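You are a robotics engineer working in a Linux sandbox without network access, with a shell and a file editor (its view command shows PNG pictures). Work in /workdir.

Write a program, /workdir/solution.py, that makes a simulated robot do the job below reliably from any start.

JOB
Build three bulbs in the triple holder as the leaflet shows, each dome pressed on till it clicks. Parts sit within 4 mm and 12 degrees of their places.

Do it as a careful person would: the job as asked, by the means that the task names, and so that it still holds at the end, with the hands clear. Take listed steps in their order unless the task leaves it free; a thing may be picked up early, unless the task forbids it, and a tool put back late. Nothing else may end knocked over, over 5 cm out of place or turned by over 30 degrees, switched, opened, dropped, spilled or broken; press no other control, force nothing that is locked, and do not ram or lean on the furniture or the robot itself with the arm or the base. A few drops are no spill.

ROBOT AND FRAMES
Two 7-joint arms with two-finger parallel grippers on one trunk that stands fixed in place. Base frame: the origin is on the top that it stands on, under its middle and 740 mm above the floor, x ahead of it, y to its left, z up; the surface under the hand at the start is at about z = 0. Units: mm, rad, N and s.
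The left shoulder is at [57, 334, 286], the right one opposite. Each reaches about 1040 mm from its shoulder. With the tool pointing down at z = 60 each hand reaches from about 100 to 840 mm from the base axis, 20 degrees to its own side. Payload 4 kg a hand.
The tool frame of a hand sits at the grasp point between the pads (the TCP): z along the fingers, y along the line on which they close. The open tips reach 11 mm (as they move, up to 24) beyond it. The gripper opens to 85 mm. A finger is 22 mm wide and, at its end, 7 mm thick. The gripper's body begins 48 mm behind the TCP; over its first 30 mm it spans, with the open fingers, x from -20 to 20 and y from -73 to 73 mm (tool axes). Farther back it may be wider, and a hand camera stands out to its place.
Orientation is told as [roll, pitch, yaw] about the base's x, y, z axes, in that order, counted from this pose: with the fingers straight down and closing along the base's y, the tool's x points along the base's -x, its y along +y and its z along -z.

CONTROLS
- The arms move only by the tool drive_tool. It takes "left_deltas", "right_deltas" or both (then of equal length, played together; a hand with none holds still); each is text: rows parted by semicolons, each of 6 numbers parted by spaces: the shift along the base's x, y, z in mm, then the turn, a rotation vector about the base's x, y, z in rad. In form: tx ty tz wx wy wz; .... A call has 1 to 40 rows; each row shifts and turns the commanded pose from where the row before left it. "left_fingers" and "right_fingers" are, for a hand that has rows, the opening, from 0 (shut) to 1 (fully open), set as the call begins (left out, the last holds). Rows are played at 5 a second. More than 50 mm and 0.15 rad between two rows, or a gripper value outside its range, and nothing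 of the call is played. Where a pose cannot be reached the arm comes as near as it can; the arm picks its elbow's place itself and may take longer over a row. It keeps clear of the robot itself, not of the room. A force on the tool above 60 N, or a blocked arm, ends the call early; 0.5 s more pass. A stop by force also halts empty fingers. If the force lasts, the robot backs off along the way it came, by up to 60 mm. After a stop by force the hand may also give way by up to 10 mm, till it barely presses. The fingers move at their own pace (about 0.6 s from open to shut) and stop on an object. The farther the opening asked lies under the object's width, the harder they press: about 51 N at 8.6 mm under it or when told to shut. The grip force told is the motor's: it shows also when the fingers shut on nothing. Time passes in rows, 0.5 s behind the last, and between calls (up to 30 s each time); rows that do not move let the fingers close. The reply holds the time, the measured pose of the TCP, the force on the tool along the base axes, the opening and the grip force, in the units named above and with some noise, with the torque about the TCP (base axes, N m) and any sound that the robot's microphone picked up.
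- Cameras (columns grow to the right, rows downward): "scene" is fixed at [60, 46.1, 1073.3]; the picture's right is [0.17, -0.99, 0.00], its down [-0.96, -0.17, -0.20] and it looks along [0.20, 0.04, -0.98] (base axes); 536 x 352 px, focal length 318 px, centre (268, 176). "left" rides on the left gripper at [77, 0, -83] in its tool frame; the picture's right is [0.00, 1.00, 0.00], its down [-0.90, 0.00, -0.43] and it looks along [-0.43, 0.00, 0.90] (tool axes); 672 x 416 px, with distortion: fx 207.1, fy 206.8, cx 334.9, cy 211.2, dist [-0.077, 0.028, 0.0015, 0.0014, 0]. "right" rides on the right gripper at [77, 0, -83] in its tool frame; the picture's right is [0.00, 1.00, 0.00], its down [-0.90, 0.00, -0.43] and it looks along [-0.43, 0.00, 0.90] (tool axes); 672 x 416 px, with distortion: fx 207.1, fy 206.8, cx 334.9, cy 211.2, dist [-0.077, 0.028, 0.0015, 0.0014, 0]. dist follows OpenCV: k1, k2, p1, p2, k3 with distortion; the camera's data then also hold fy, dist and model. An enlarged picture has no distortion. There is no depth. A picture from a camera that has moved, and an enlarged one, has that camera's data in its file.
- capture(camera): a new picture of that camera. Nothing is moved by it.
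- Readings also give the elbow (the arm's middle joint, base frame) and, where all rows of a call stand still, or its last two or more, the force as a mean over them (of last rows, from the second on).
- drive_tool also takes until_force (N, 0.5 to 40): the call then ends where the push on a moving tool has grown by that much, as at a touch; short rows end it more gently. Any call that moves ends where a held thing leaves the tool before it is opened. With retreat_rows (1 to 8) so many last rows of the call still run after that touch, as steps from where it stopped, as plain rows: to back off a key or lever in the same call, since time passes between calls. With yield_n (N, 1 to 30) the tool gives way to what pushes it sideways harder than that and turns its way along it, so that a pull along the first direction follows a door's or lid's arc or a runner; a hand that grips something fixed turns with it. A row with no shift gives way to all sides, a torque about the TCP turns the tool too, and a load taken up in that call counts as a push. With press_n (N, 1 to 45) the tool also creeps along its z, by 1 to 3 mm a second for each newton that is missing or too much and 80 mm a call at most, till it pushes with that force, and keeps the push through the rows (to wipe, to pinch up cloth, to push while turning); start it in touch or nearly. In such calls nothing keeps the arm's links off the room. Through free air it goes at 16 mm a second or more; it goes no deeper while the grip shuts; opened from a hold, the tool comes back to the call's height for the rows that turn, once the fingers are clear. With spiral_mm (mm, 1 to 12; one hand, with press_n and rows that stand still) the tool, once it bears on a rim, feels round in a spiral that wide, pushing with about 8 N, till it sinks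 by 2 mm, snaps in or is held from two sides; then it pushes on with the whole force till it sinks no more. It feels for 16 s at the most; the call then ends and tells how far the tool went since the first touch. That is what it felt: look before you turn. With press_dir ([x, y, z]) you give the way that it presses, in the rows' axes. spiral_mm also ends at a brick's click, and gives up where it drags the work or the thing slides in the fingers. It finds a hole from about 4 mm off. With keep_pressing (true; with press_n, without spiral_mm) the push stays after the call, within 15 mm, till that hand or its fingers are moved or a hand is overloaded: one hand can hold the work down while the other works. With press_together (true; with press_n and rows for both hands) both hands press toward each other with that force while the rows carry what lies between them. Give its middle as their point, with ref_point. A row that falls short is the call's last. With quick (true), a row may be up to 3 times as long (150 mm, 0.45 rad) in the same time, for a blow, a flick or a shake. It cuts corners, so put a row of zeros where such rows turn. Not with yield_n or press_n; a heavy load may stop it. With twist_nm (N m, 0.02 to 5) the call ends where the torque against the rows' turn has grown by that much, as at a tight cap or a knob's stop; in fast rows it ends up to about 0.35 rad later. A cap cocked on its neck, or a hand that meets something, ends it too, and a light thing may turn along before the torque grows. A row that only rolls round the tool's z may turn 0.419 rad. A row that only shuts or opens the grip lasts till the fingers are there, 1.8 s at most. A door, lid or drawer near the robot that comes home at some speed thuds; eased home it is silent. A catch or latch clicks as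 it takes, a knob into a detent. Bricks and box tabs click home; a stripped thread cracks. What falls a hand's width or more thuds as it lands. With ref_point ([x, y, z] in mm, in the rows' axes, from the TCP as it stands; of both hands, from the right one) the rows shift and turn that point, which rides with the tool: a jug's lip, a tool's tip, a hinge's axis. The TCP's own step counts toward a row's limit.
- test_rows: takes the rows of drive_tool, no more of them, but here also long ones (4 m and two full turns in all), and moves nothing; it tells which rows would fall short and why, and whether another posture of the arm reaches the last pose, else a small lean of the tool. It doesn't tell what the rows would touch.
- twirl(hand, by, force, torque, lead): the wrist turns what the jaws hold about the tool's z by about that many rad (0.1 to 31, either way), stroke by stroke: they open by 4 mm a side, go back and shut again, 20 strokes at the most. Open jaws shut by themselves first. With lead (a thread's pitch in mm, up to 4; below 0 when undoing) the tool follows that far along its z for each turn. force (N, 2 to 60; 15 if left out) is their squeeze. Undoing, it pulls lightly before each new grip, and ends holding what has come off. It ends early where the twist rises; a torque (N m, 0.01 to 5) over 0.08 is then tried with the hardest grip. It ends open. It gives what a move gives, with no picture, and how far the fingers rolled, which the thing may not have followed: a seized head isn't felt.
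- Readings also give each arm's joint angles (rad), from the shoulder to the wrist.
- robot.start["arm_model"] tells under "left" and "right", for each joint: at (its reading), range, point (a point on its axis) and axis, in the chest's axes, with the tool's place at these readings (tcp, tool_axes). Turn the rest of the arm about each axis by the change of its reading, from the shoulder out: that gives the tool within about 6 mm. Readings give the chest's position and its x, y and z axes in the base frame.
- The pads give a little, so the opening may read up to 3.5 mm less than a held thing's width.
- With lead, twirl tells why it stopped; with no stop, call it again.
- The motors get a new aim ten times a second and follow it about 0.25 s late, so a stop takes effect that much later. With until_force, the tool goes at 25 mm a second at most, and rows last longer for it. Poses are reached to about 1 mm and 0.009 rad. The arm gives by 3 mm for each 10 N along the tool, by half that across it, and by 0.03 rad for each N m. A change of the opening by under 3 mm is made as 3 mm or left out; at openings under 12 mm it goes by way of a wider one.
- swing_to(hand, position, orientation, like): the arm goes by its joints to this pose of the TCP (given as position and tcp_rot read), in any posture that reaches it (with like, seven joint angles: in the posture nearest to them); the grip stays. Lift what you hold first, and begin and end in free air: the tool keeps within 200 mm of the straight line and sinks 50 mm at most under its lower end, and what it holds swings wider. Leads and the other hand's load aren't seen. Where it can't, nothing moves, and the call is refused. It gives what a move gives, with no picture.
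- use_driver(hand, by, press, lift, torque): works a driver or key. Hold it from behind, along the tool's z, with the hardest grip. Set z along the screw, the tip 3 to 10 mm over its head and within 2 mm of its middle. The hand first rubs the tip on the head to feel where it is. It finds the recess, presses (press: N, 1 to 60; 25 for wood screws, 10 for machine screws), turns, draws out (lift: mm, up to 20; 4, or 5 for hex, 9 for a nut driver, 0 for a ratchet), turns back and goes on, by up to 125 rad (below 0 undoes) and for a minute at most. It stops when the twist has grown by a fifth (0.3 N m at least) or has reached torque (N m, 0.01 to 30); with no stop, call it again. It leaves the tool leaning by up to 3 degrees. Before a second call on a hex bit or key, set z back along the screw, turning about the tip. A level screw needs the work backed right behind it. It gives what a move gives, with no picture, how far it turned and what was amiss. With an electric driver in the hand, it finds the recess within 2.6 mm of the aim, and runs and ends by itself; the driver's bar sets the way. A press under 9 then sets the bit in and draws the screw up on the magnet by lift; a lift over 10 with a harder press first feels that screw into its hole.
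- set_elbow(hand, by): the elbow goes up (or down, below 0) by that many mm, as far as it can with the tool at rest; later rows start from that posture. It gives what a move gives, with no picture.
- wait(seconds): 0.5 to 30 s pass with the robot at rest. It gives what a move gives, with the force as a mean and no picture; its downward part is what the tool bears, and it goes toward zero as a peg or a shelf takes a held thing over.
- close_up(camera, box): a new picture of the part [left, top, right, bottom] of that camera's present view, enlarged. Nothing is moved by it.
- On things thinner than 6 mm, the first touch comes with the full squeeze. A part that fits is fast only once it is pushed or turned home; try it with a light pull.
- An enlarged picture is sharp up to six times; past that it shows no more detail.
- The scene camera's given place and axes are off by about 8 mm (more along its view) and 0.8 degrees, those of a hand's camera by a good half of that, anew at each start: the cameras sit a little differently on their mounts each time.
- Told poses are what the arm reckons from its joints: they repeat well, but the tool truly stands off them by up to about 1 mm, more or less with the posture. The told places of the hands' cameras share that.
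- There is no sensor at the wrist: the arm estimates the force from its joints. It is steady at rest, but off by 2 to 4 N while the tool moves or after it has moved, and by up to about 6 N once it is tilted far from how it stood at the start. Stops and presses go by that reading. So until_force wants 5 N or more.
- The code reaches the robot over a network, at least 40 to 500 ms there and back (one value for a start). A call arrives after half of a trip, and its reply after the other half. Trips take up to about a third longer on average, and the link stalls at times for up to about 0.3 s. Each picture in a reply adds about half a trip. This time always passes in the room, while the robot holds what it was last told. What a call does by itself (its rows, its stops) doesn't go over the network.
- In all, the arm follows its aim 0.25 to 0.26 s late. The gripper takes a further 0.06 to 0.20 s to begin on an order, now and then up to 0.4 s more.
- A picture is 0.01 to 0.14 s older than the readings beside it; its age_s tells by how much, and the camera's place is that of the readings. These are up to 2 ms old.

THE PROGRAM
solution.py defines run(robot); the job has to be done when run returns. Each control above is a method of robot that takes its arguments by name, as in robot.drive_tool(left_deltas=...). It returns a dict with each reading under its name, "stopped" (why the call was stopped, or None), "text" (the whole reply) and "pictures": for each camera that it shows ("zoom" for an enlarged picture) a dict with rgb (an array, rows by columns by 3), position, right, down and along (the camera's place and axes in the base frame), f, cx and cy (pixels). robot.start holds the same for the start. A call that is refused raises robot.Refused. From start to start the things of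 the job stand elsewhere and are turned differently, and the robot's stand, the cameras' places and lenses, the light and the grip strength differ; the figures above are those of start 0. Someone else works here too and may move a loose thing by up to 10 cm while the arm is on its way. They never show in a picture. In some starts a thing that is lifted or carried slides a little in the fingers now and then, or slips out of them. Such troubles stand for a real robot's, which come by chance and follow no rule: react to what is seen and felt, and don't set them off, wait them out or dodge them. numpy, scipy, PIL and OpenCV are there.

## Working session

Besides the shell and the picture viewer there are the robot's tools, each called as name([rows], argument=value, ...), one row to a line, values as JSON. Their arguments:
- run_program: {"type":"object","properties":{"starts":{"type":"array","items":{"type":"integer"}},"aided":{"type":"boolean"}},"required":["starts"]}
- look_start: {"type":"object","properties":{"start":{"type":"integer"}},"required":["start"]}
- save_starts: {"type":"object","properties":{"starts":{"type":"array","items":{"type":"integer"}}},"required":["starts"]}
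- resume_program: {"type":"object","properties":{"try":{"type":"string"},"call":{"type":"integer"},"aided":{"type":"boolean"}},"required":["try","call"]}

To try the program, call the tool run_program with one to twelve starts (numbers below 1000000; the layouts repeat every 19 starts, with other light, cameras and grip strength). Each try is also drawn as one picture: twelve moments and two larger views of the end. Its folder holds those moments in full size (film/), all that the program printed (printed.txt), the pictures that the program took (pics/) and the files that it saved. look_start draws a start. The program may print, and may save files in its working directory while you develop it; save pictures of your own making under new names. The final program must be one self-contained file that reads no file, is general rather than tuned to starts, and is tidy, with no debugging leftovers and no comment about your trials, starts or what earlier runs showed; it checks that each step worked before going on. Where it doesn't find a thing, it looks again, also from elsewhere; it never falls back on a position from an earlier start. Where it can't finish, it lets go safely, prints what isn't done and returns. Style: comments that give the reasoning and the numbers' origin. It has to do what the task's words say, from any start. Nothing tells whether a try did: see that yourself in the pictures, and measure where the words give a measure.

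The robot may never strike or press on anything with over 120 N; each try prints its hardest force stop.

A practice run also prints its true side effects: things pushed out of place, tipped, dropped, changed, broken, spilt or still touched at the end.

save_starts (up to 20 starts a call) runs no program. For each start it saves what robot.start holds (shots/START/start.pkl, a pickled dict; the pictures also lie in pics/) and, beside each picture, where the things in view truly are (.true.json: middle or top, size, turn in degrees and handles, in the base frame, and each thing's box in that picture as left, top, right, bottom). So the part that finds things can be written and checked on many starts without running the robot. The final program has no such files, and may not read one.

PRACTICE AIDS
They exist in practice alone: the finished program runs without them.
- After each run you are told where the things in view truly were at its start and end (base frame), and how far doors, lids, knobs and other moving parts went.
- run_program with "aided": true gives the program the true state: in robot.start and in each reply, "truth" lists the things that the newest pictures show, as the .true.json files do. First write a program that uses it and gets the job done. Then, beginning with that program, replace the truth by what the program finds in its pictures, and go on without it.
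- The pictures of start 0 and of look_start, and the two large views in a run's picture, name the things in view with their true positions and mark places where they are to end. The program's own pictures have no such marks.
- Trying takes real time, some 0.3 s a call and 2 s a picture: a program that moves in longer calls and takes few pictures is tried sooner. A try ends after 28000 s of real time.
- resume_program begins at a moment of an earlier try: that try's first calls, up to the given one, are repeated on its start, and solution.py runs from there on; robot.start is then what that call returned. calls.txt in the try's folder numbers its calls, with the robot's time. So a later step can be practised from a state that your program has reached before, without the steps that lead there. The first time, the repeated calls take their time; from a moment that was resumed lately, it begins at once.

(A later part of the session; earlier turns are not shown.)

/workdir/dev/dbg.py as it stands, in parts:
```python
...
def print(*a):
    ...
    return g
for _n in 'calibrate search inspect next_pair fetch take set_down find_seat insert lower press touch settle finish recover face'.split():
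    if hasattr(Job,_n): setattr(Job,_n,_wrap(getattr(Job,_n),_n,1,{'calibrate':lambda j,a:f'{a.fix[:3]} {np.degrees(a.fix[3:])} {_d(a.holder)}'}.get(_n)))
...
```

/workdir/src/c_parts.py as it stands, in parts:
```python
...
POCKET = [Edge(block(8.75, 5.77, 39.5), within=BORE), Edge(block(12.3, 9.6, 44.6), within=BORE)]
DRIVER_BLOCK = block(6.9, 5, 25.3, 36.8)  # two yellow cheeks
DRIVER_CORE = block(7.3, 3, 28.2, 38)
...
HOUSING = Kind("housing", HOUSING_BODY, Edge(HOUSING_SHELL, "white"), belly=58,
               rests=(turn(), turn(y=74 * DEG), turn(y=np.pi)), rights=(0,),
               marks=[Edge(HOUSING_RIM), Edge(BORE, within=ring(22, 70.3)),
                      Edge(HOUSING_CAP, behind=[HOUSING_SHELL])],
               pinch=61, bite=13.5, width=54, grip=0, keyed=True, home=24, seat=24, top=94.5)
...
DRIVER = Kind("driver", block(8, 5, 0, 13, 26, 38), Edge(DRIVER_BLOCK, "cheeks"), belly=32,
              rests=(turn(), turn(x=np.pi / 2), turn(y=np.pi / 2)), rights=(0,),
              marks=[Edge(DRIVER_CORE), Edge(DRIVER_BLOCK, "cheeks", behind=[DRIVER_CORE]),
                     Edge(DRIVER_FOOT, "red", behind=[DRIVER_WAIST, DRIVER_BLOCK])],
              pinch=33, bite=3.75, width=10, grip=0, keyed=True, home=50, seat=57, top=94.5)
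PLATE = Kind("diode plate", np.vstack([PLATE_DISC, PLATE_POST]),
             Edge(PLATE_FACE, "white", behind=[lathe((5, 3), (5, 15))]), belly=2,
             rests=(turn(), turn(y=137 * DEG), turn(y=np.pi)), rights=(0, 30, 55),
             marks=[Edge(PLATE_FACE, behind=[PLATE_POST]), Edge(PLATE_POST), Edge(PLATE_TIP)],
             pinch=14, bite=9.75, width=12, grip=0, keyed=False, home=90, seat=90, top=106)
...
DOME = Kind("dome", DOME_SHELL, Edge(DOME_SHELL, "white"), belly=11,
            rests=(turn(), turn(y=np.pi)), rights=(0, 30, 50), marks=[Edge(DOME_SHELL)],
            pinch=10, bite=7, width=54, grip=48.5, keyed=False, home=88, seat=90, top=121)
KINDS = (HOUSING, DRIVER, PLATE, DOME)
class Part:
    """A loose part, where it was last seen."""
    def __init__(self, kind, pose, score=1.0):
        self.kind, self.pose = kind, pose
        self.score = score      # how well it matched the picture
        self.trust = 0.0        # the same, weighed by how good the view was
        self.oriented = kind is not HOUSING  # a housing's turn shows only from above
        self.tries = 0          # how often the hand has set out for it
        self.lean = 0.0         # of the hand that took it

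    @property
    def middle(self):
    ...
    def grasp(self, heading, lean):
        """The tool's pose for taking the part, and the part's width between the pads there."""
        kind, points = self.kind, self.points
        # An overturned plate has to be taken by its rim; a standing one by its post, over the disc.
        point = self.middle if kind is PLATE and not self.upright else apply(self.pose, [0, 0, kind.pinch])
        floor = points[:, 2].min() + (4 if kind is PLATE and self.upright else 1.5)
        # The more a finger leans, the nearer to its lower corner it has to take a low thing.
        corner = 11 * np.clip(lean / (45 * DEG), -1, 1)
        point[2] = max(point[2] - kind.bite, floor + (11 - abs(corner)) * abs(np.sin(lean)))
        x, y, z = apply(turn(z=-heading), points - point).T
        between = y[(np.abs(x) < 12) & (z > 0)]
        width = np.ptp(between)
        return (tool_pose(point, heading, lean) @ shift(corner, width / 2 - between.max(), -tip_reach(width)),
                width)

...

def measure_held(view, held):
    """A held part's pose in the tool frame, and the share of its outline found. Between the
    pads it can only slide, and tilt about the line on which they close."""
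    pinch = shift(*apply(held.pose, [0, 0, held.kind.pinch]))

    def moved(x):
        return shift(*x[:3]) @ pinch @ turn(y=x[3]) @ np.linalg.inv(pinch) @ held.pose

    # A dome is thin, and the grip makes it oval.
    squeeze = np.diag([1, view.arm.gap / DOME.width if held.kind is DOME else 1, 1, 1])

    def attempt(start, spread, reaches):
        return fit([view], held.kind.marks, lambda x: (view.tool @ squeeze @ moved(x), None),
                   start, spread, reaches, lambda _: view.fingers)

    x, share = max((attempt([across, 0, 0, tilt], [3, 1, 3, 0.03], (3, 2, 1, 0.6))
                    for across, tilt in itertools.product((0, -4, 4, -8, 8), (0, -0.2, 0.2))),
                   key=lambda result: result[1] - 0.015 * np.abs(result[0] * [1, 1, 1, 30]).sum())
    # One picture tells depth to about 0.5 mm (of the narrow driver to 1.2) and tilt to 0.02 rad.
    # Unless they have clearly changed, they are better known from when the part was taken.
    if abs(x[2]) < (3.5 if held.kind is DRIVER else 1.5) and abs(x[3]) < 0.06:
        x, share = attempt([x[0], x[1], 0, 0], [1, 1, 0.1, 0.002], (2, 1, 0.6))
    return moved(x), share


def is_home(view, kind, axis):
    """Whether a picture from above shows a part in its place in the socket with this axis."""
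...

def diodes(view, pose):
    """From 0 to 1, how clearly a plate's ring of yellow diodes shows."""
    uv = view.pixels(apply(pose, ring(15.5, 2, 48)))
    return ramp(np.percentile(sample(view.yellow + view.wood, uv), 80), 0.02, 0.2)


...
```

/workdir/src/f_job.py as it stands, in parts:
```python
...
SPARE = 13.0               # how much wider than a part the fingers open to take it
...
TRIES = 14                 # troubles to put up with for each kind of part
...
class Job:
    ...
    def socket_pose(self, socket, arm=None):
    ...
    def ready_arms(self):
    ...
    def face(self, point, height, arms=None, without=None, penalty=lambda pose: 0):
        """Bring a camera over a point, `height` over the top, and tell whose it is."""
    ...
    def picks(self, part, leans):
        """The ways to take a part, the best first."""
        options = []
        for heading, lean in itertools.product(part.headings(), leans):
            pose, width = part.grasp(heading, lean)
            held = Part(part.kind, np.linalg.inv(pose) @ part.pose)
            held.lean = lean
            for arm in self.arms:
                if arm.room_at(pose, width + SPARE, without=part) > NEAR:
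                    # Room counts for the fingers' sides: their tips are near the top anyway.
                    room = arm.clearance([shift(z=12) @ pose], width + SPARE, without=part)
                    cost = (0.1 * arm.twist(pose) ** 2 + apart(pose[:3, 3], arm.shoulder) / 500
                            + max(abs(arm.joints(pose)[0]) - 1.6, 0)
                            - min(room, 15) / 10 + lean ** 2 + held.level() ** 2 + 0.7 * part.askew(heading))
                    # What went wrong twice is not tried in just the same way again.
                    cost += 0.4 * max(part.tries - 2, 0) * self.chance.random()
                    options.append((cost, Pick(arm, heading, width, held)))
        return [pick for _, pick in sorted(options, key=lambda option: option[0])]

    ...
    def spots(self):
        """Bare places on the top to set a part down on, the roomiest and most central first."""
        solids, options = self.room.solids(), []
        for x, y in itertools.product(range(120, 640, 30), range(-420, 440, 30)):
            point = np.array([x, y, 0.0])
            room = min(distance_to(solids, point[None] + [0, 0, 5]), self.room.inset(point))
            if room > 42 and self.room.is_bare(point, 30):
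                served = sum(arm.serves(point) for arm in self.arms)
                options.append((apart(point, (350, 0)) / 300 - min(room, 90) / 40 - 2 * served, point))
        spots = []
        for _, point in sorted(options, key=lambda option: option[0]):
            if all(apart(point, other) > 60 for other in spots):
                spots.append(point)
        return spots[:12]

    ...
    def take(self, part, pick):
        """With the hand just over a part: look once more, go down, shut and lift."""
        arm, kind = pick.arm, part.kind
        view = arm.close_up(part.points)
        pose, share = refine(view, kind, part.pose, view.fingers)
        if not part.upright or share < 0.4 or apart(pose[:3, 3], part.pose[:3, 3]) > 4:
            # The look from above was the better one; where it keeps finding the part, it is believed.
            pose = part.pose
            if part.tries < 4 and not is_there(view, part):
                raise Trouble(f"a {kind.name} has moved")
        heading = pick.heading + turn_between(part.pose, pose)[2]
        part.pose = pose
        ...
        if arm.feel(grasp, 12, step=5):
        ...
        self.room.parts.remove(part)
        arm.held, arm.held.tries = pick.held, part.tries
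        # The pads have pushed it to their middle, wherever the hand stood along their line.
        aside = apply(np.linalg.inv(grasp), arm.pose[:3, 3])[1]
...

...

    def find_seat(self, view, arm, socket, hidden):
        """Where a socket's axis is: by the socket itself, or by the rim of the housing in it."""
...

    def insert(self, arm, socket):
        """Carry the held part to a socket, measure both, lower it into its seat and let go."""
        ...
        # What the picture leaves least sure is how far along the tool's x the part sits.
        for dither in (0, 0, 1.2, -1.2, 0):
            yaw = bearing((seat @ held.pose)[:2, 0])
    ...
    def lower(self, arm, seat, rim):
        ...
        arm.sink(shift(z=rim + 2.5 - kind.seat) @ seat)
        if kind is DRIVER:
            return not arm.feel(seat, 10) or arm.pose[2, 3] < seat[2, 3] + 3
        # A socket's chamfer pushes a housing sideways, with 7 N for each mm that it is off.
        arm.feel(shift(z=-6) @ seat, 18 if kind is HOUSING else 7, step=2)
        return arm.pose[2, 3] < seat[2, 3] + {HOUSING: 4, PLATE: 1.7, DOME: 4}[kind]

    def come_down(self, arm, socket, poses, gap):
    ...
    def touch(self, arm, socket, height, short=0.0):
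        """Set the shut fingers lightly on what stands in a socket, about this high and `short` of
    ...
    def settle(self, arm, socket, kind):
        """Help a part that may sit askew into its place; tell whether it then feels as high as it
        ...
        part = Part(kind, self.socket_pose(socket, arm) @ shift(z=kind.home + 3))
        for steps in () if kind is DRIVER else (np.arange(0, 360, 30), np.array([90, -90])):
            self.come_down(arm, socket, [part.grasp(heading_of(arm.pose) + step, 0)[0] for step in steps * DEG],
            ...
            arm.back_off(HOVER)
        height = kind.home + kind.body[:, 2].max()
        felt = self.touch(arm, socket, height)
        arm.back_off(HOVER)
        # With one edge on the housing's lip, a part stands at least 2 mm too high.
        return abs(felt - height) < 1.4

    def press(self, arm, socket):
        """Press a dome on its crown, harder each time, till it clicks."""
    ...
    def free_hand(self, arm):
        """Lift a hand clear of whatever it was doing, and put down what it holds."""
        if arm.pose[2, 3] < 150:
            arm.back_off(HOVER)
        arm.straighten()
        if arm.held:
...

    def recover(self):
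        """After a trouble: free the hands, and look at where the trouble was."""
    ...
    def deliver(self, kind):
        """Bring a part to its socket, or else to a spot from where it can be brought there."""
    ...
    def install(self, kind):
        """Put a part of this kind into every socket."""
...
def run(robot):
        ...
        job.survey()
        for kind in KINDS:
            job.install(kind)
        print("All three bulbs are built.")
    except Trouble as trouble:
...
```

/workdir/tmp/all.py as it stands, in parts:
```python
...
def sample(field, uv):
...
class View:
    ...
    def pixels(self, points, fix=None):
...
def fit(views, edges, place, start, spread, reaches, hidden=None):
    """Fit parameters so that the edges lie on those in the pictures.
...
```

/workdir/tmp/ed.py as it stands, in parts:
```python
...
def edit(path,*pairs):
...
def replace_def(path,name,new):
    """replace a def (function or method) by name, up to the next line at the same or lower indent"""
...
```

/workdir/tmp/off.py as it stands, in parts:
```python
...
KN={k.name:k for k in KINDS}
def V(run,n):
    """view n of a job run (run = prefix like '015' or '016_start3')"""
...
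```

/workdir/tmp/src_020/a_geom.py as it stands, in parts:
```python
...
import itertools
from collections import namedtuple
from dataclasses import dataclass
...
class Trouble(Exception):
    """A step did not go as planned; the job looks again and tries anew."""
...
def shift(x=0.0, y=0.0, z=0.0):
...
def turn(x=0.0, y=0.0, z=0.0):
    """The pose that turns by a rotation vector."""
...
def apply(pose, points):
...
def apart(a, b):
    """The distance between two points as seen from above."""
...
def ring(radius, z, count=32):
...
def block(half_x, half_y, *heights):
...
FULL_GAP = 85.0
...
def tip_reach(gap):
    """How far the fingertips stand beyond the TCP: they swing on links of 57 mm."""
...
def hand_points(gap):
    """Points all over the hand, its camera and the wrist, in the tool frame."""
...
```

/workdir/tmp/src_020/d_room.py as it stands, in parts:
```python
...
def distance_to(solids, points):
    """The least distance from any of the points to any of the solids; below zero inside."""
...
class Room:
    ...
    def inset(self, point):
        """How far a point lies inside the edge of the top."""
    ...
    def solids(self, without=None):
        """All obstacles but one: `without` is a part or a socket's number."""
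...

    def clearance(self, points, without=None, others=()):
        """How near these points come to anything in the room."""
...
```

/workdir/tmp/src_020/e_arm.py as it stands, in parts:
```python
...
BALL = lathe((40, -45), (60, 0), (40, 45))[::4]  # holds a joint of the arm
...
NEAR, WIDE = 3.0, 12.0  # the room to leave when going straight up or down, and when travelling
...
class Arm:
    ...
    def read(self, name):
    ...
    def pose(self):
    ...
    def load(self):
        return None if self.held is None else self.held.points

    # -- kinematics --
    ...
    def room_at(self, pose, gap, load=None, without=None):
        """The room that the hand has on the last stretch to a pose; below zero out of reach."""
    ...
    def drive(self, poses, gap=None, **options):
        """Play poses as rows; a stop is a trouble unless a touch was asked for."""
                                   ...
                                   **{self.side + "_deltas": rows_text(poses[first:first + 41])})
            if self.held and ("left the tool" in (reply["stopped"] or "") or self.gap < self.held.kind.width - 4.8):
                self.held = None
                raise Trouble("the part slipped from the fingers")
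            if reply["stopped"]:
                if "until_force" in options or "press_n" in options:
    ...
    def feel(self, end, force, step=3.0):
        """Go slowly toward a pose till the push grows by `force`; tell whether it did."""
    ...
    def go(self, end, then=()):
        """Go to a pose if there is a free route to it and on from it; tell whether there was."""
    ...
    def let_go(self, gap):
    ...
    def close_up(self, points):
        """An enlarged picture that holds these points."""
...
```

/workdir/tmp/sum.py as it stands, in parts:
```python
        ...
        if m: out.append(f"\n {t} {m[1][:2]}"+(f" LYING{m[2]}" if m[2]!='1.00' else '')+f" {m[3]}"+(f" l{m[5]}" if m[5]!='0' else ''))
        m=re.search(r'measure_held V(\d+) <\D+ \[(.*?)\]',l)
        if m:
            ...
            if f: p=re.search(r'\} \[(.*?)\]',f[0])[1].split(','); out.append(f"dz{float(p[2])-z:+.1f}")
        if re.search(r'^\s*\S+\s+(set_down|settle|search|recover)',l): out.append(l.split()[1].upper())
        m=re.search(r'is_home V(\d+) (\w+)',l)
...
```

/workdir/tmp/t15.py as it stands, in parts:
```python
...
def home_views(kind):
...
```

```bash
cd /workdir && python - <<'E'
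exec(open('tmp/ed.py').read())
replace_def('c_parts.py','measure_held','''
def measure_held(view, held):
    """A held part's pose in the tool frame, and the share of its outline found. Between the
    pads it can only slide, and tilt about the line on which they close."""
    pinch = shift(*apply(held.pose, [0, 0, held.kind.pinch]))

    def moved(x):
        return shift(*x[:3]) @ pinch @ turn(y=x[3]) @ np.linalg.inv(pinch) @ held.pose

    # A dome is thin, and the grip makes it oval.
    squeeze = np.diag([1, view.arm.gap / DOME.width if held.kind is DOME else 1, 1, 1])

    def best_fit(spread, tilts):
        return max((fit([view], held.kind.marks, lambda x: (view.tool @ squeeze @ moved(x), None),
                        [across, 0, 0, tilt], spread, (3, 2, 1, 0.6), lambda _: view.fingers)
                    for across, tilt in itertools.product((0, -4, 4, -8, 8), tilts)),
                   key=lambda result: result[1] - 0.015 * np.abs(result[0] * [1, 1, 1, 30]).sum())

    # One picture tells depth and tilt poorly. They are better known from when the part was taken,
    # unless a change in them explains clearly more of the outline.
    x, share = best_fit([3, 1, 0.1, 0.002], [0])
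    slid, slid_share = best_fit([3, 1, 3, 0.03], [0, -0.2, 0.2])
    return (moved(slid), slid_share) if slid_share > share + 0.08 else (moved(x), share)
''')
edit('c_parts.py','DRIVER_BLOCK = block(6.9, 5, 25.3, 36.8)','DRIVER_BLOCK = block(7, 5.08, 25.3, 36.8)',
'''        self.lean = 0.0         # of the hand that took it
''','''        self.lean = 0.0         # of the hand that took it
        self.gap = None         # between the pads, for as long as they hold it firmly
''',
'''        point[2] = max(point[2] - kind.bite, floor''','''        # A lying housing is round where the pads end, so they reach further down its sides.
        bite = 18 if kind is HOUSING and abs(self.pose[2, 2]) < 0.97 else kind.bite
        point[2] = max(point[2] - bite, floor''',
'''def diodes(view, pose):''','''def is_empty(view, axis):
    """Whether a picture from above shows no white rim over the socket with this axis."""
    return sample(view.white, view.pixels(apply(axis, ring(24, HOUSING.top - 4)))).mean() < 0.25


def diodes(view, pose):''')
edit('e_arm.py','''        return None if self.held is None else self.held.points
''','''        """Points on what the hand holds; a part that has slipped may stand out any way."""
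        if self.held is None:
            return None
        return self.held.points if self.held.gap else BALL + [0, 0, tip_reach(self.gap)]
''','''            if self.held and ("left the tool" in (reply["stopped"] or "") or self.gap < self.held.kind.width - 4.8):
                self.held = None
                raise Trouble("the part slipped from the fingers")
''','''            # Between a housing's facets and its corners the gap differs by 1.6 mm.
            if self.held and self.held.gap and (
                    "left the tool" in (reply["stopped"] or "") or abs(self.gap - self.held.gap) > 2.1):
                self.held.gap = None
                raise Trouble(f"a {self.held.kind.name} slipped")
''')
edit('f_job.py','''        arm.held, arm.held.tries = pick.held, part.tries
''','''        arm.held, arm.held.tries, arm.held.gap = pick.held, part.tries, arm.gap
''','''    def find_seat(self, view''','''    def shed(self, arm):
        """Lay down a part that has slipped, on the spot if there is room, unless it has fallen already."""
        kind = arm.held.kind
        arm.drive([arm.pose] * 4)
        if arm.gap < kind.grip + 1.5:
            arm.held = None
            return
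        here, gap = arm.pose, min(arm.gap + SPARE, FULL_GAP)
        height = apply(here, hand_points(arm.gap))[:, 2].min() - 2
        below = np.r_[apply(here, [0, 0, tip_reach(arm.gap)])[:2], 0]
        for spot in [below] + sorted(self.spots(), key=lambda spot: apart(spot, below)):
            low = shift(*spot - below - [0, 0, height]) @ here
            # No part can hang more than 75 mm under the fingertips.
            hover = shift(z=min(height, 75) if spot is below else 75) @ low
            if self.room.room_around(spot) > 30 and arm.room_at(low, gap) > NEAR and arm.go(hover):
                arm.feel(low, 6)
                arm.let_go(gap)
                self.room.parts.insert(0, Part(kind, shift(*spot)))
                return
        raise Trouble(f"no place to lay a {kind.name} down")

    def find_seat(self, view''',
'''        solids, options = self.room.solids(), []
''','''        options = []
''','''            room = min(distance_to(solids, point[None] + [0, 0, 5]), self.room.inset(point))
''','''            room = self.room.room_around(point)
''',
'for dither in (0, 0, 1.2, -1.2, 0):','for dither in (0, 0, 1, -1):',
'''        if kind is DRIVER:
            return not arm.feel(seat, 10) or arm.pose[2, 3] < seat[2, 3] + 3
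''','''        if kind is DRIVER:
            # Even if it has slid up, the fingertips go no deeper than was planned.
            deepest = kind.seat + kind.pinch - kind.bite + tip_reach(arm.gap)
            seat = shift(z=max(deepest - seat[2, 3], 0)) @ seat
            return not arm.feel(seat, 10) or arm.pose[2, 3] < seat[2, 3] + 3
''',
'''        """Lift a hand clear of whatever it was doing, and put down what it holds."""
''','''        """Lift a hand clear of whatever it was doing, and put down what it holds."""
        if arm.held and not arm.held.gap:
            self.shed(arm)
''')
replace_def('f_job.py','finish','''
    def finish(self, socket):
        """See whether the part that was due in a socket has arrived, and count it."""
        kind, before = KINDS[self.filled[socket]], KINDS[self.filled[socket] - 1]
        top = apply(self.socket_pose(socket), [0, 0, HOUSING.top])
        arm = self.face(top, 255, self.ready_arms(), socket)
        view, axis = arm.close_up(top + ring(36, 0)), self.socket_pose(socket, arm)
        self.room.built[socket] = kind.top
        if is_home(view, kind, axis):
            arrived = True
        elif is_empty(view, axis):
            arrived, self.filled[socket], self.room.built[socket] = False, 0, 0.0
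        elif kind in (PLATE, DOME) and is_home(view, before, axis):
            # If it were there at all, it would hide the part before it.
            arrived, self.room.built[socket] = False, before.top
        else:
            arrived = self.settle(arm, socket, kind)
        if arrived and kind is DOME:
            self.press(arm, socket)
        self.due = None
        if not arrived:
            raise Trouble(f"a {kind.name} is not in its place")
        self.filled[socket] += 1
''')
replace_def('f_job.py','install','''
    def build(self):
        """Fill the sockets step by step: no kind of part is begun before the last is in all three."""
        troubles, troubled = Counter(), False
        while min(self.filled) < len(KINDS):
            kind = KINDS[min(self.filled)]
            try:
                if troubled:
                    troubled = False
                    self.recover()
                if self.due is None:
                    self.deliver(kind)
                else:
                    self.finish(self.due)
            except Trouble as trouble:
                troubles[kind], troubled = troubles[kind] + 1, True
                if troubles[kind] > TRIES:
                    raise
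                print(f"Trying again: {trouble}.")
''')
edit('f_job.py','''        for kind in KINDS:
            job.install(kind)
''','''        job.build()
''','''        for steps in () if kind is DRIVER else (np.arange(0, 360, 30), np.array([90, -90])):''',
'''        for steps in (np.arange(0, 360, 30), np.array([90, -90])) if kind in (PLATE, DOME) else ():''',
'''        height = kind.home + kind.body[:, 2].max()
        felt = self.touch(arm, socket, height)
''','''        height = kind.home + kind.body[:, 2].max()
        # A housing is open in the middle, so it is touched on its lip.
        felt = self.touch(arm, socket, height, 23 if kind is HOUSING else 0)
''')
edit('a_geom.py','from collections import namedtuple','from collections import Counter, namedtuple')
edit('d_room.py','''    def clearance(self, points, without=None, others=()):''','''    def room_around(self, point):
        """How far a place on the top is from anything on it, and from its edge."""
        return min(distance_to(self.solids(), point[None] + [0, 0, 5]), self.inset(point))

    def clearance(self, points, without=None, others=()):''')
E
sed -i "s/settle finish recover face/settle shed finish recover face/" dev/dbg.py; sed -i 's/(set_down|settle|search|recover)/(set_down|settle|search|recover|shed)/' tmp/sum.py; ./build.sh; cat > tmp/t17.py <<'E'
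__name__='x'
exec(open('/workdir/tmp/t15.py').read())
for k in ('housing','driver','diode','dome'):
    a=[];
    for run,n,axis,ok in home_views(k):
        v=V(run,n); kind=KN[{'diode':'diode plate'}.get(k,k)]
        w=sample(v.white, v.pixels(apply(axis, ring(24, HOUSING.top - 4)))).mean(); now=is_home(v,kind,axis)
        home=axis@shift(z=kind.home); edges = kind.marks if kind is PLATE else [kind.edge]
        x,s=fit([v],edges,lambda x:(home@shift(*x[:3])@turn(z=x[3]),None),[0,0,0,0],[1,1,2,.05],(2,1,.6))
        if now: a.append([w,s,*x[:3]])
        if w<0.6 or not now: print(k,run,n,ok,now,round(w,2))
    a=np.array(a); print(k,len(a),a.min(0),np.median(a,0),a.max(0))
E
python tmp/t17.py
```

```text
housing 020_start46 36 False False 0.0
housing 023_start29 44 False False 0.0
housing 023_start29 54 False False 0.0
housing 023_start29 66 False False 0.0
housing 023_start29 76 False False 0.0
housing 023_start29 88 False False 0.0
housing 023_start29 98 False False 0.0
housing 49 [ 1.    1.   -0.86 -1.3   0.06] [ 1.    1.   -0.   -0.06  0.5 ] [1.   1.   0.77 0.86 1.02]
driver 023_start28 41 False False 0.0
driver 023_start28 52 False False 0.0
driver 023_start28 59 False False 0.0
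driver 023_start28 79 False False 0.0
driver 023_start28 91 False False 0.0
driver 023_start28 98 False False 0.0
driver 023_start28 105 False False 0.0
driver 46 [ 1.    0.97 -1.22 -0.81 -0.85] [ 1.    1.    0.   -0.1   0.38] [1.   1.   1.43 1.1  1.38]
diode 023_start32 88 False False 1.0
diode 023_start37 64 False False 1.0
diode 42 [ 1.    0.96 -1.45 -1.31 -0.86] [ 1.    1.   -0.01 -0.11 -0.43] [1.   1.   1.27 1.09 0.2 ]
dome 42 [ 1.    0.97 -0.87 -1.13  0.65] [ 1.    1.    0.05 -0.13  1.81] [1.   1.   1.42 1.26 2.47]
```

```bash
cd /workdir && wc -l src/* && cat build.sh
```

```text
  131 src/a_geom.py
  132 src/b_view.py
  129 src/c_fit.py
  356 src/c_parts.py
  218 src/d_room.py
  385 src/e_arm.py
  587 src/f_job.py
 1938 total
#!/bin/bash
# dev build: ./build.sh [extra dev files]; final build: ./build.sh final
cd /workdir
if [ "$1" = final ]; then cat src/[a-z]_*.py > solution.py; else cat src/[a-z]_*.py dev/dbg.py "$@" > solution.py; fi
python -c "import ast;ast.parse(open('solution.py').read())" && python -m pyflakes solution.py 2>/dev/null | head
```

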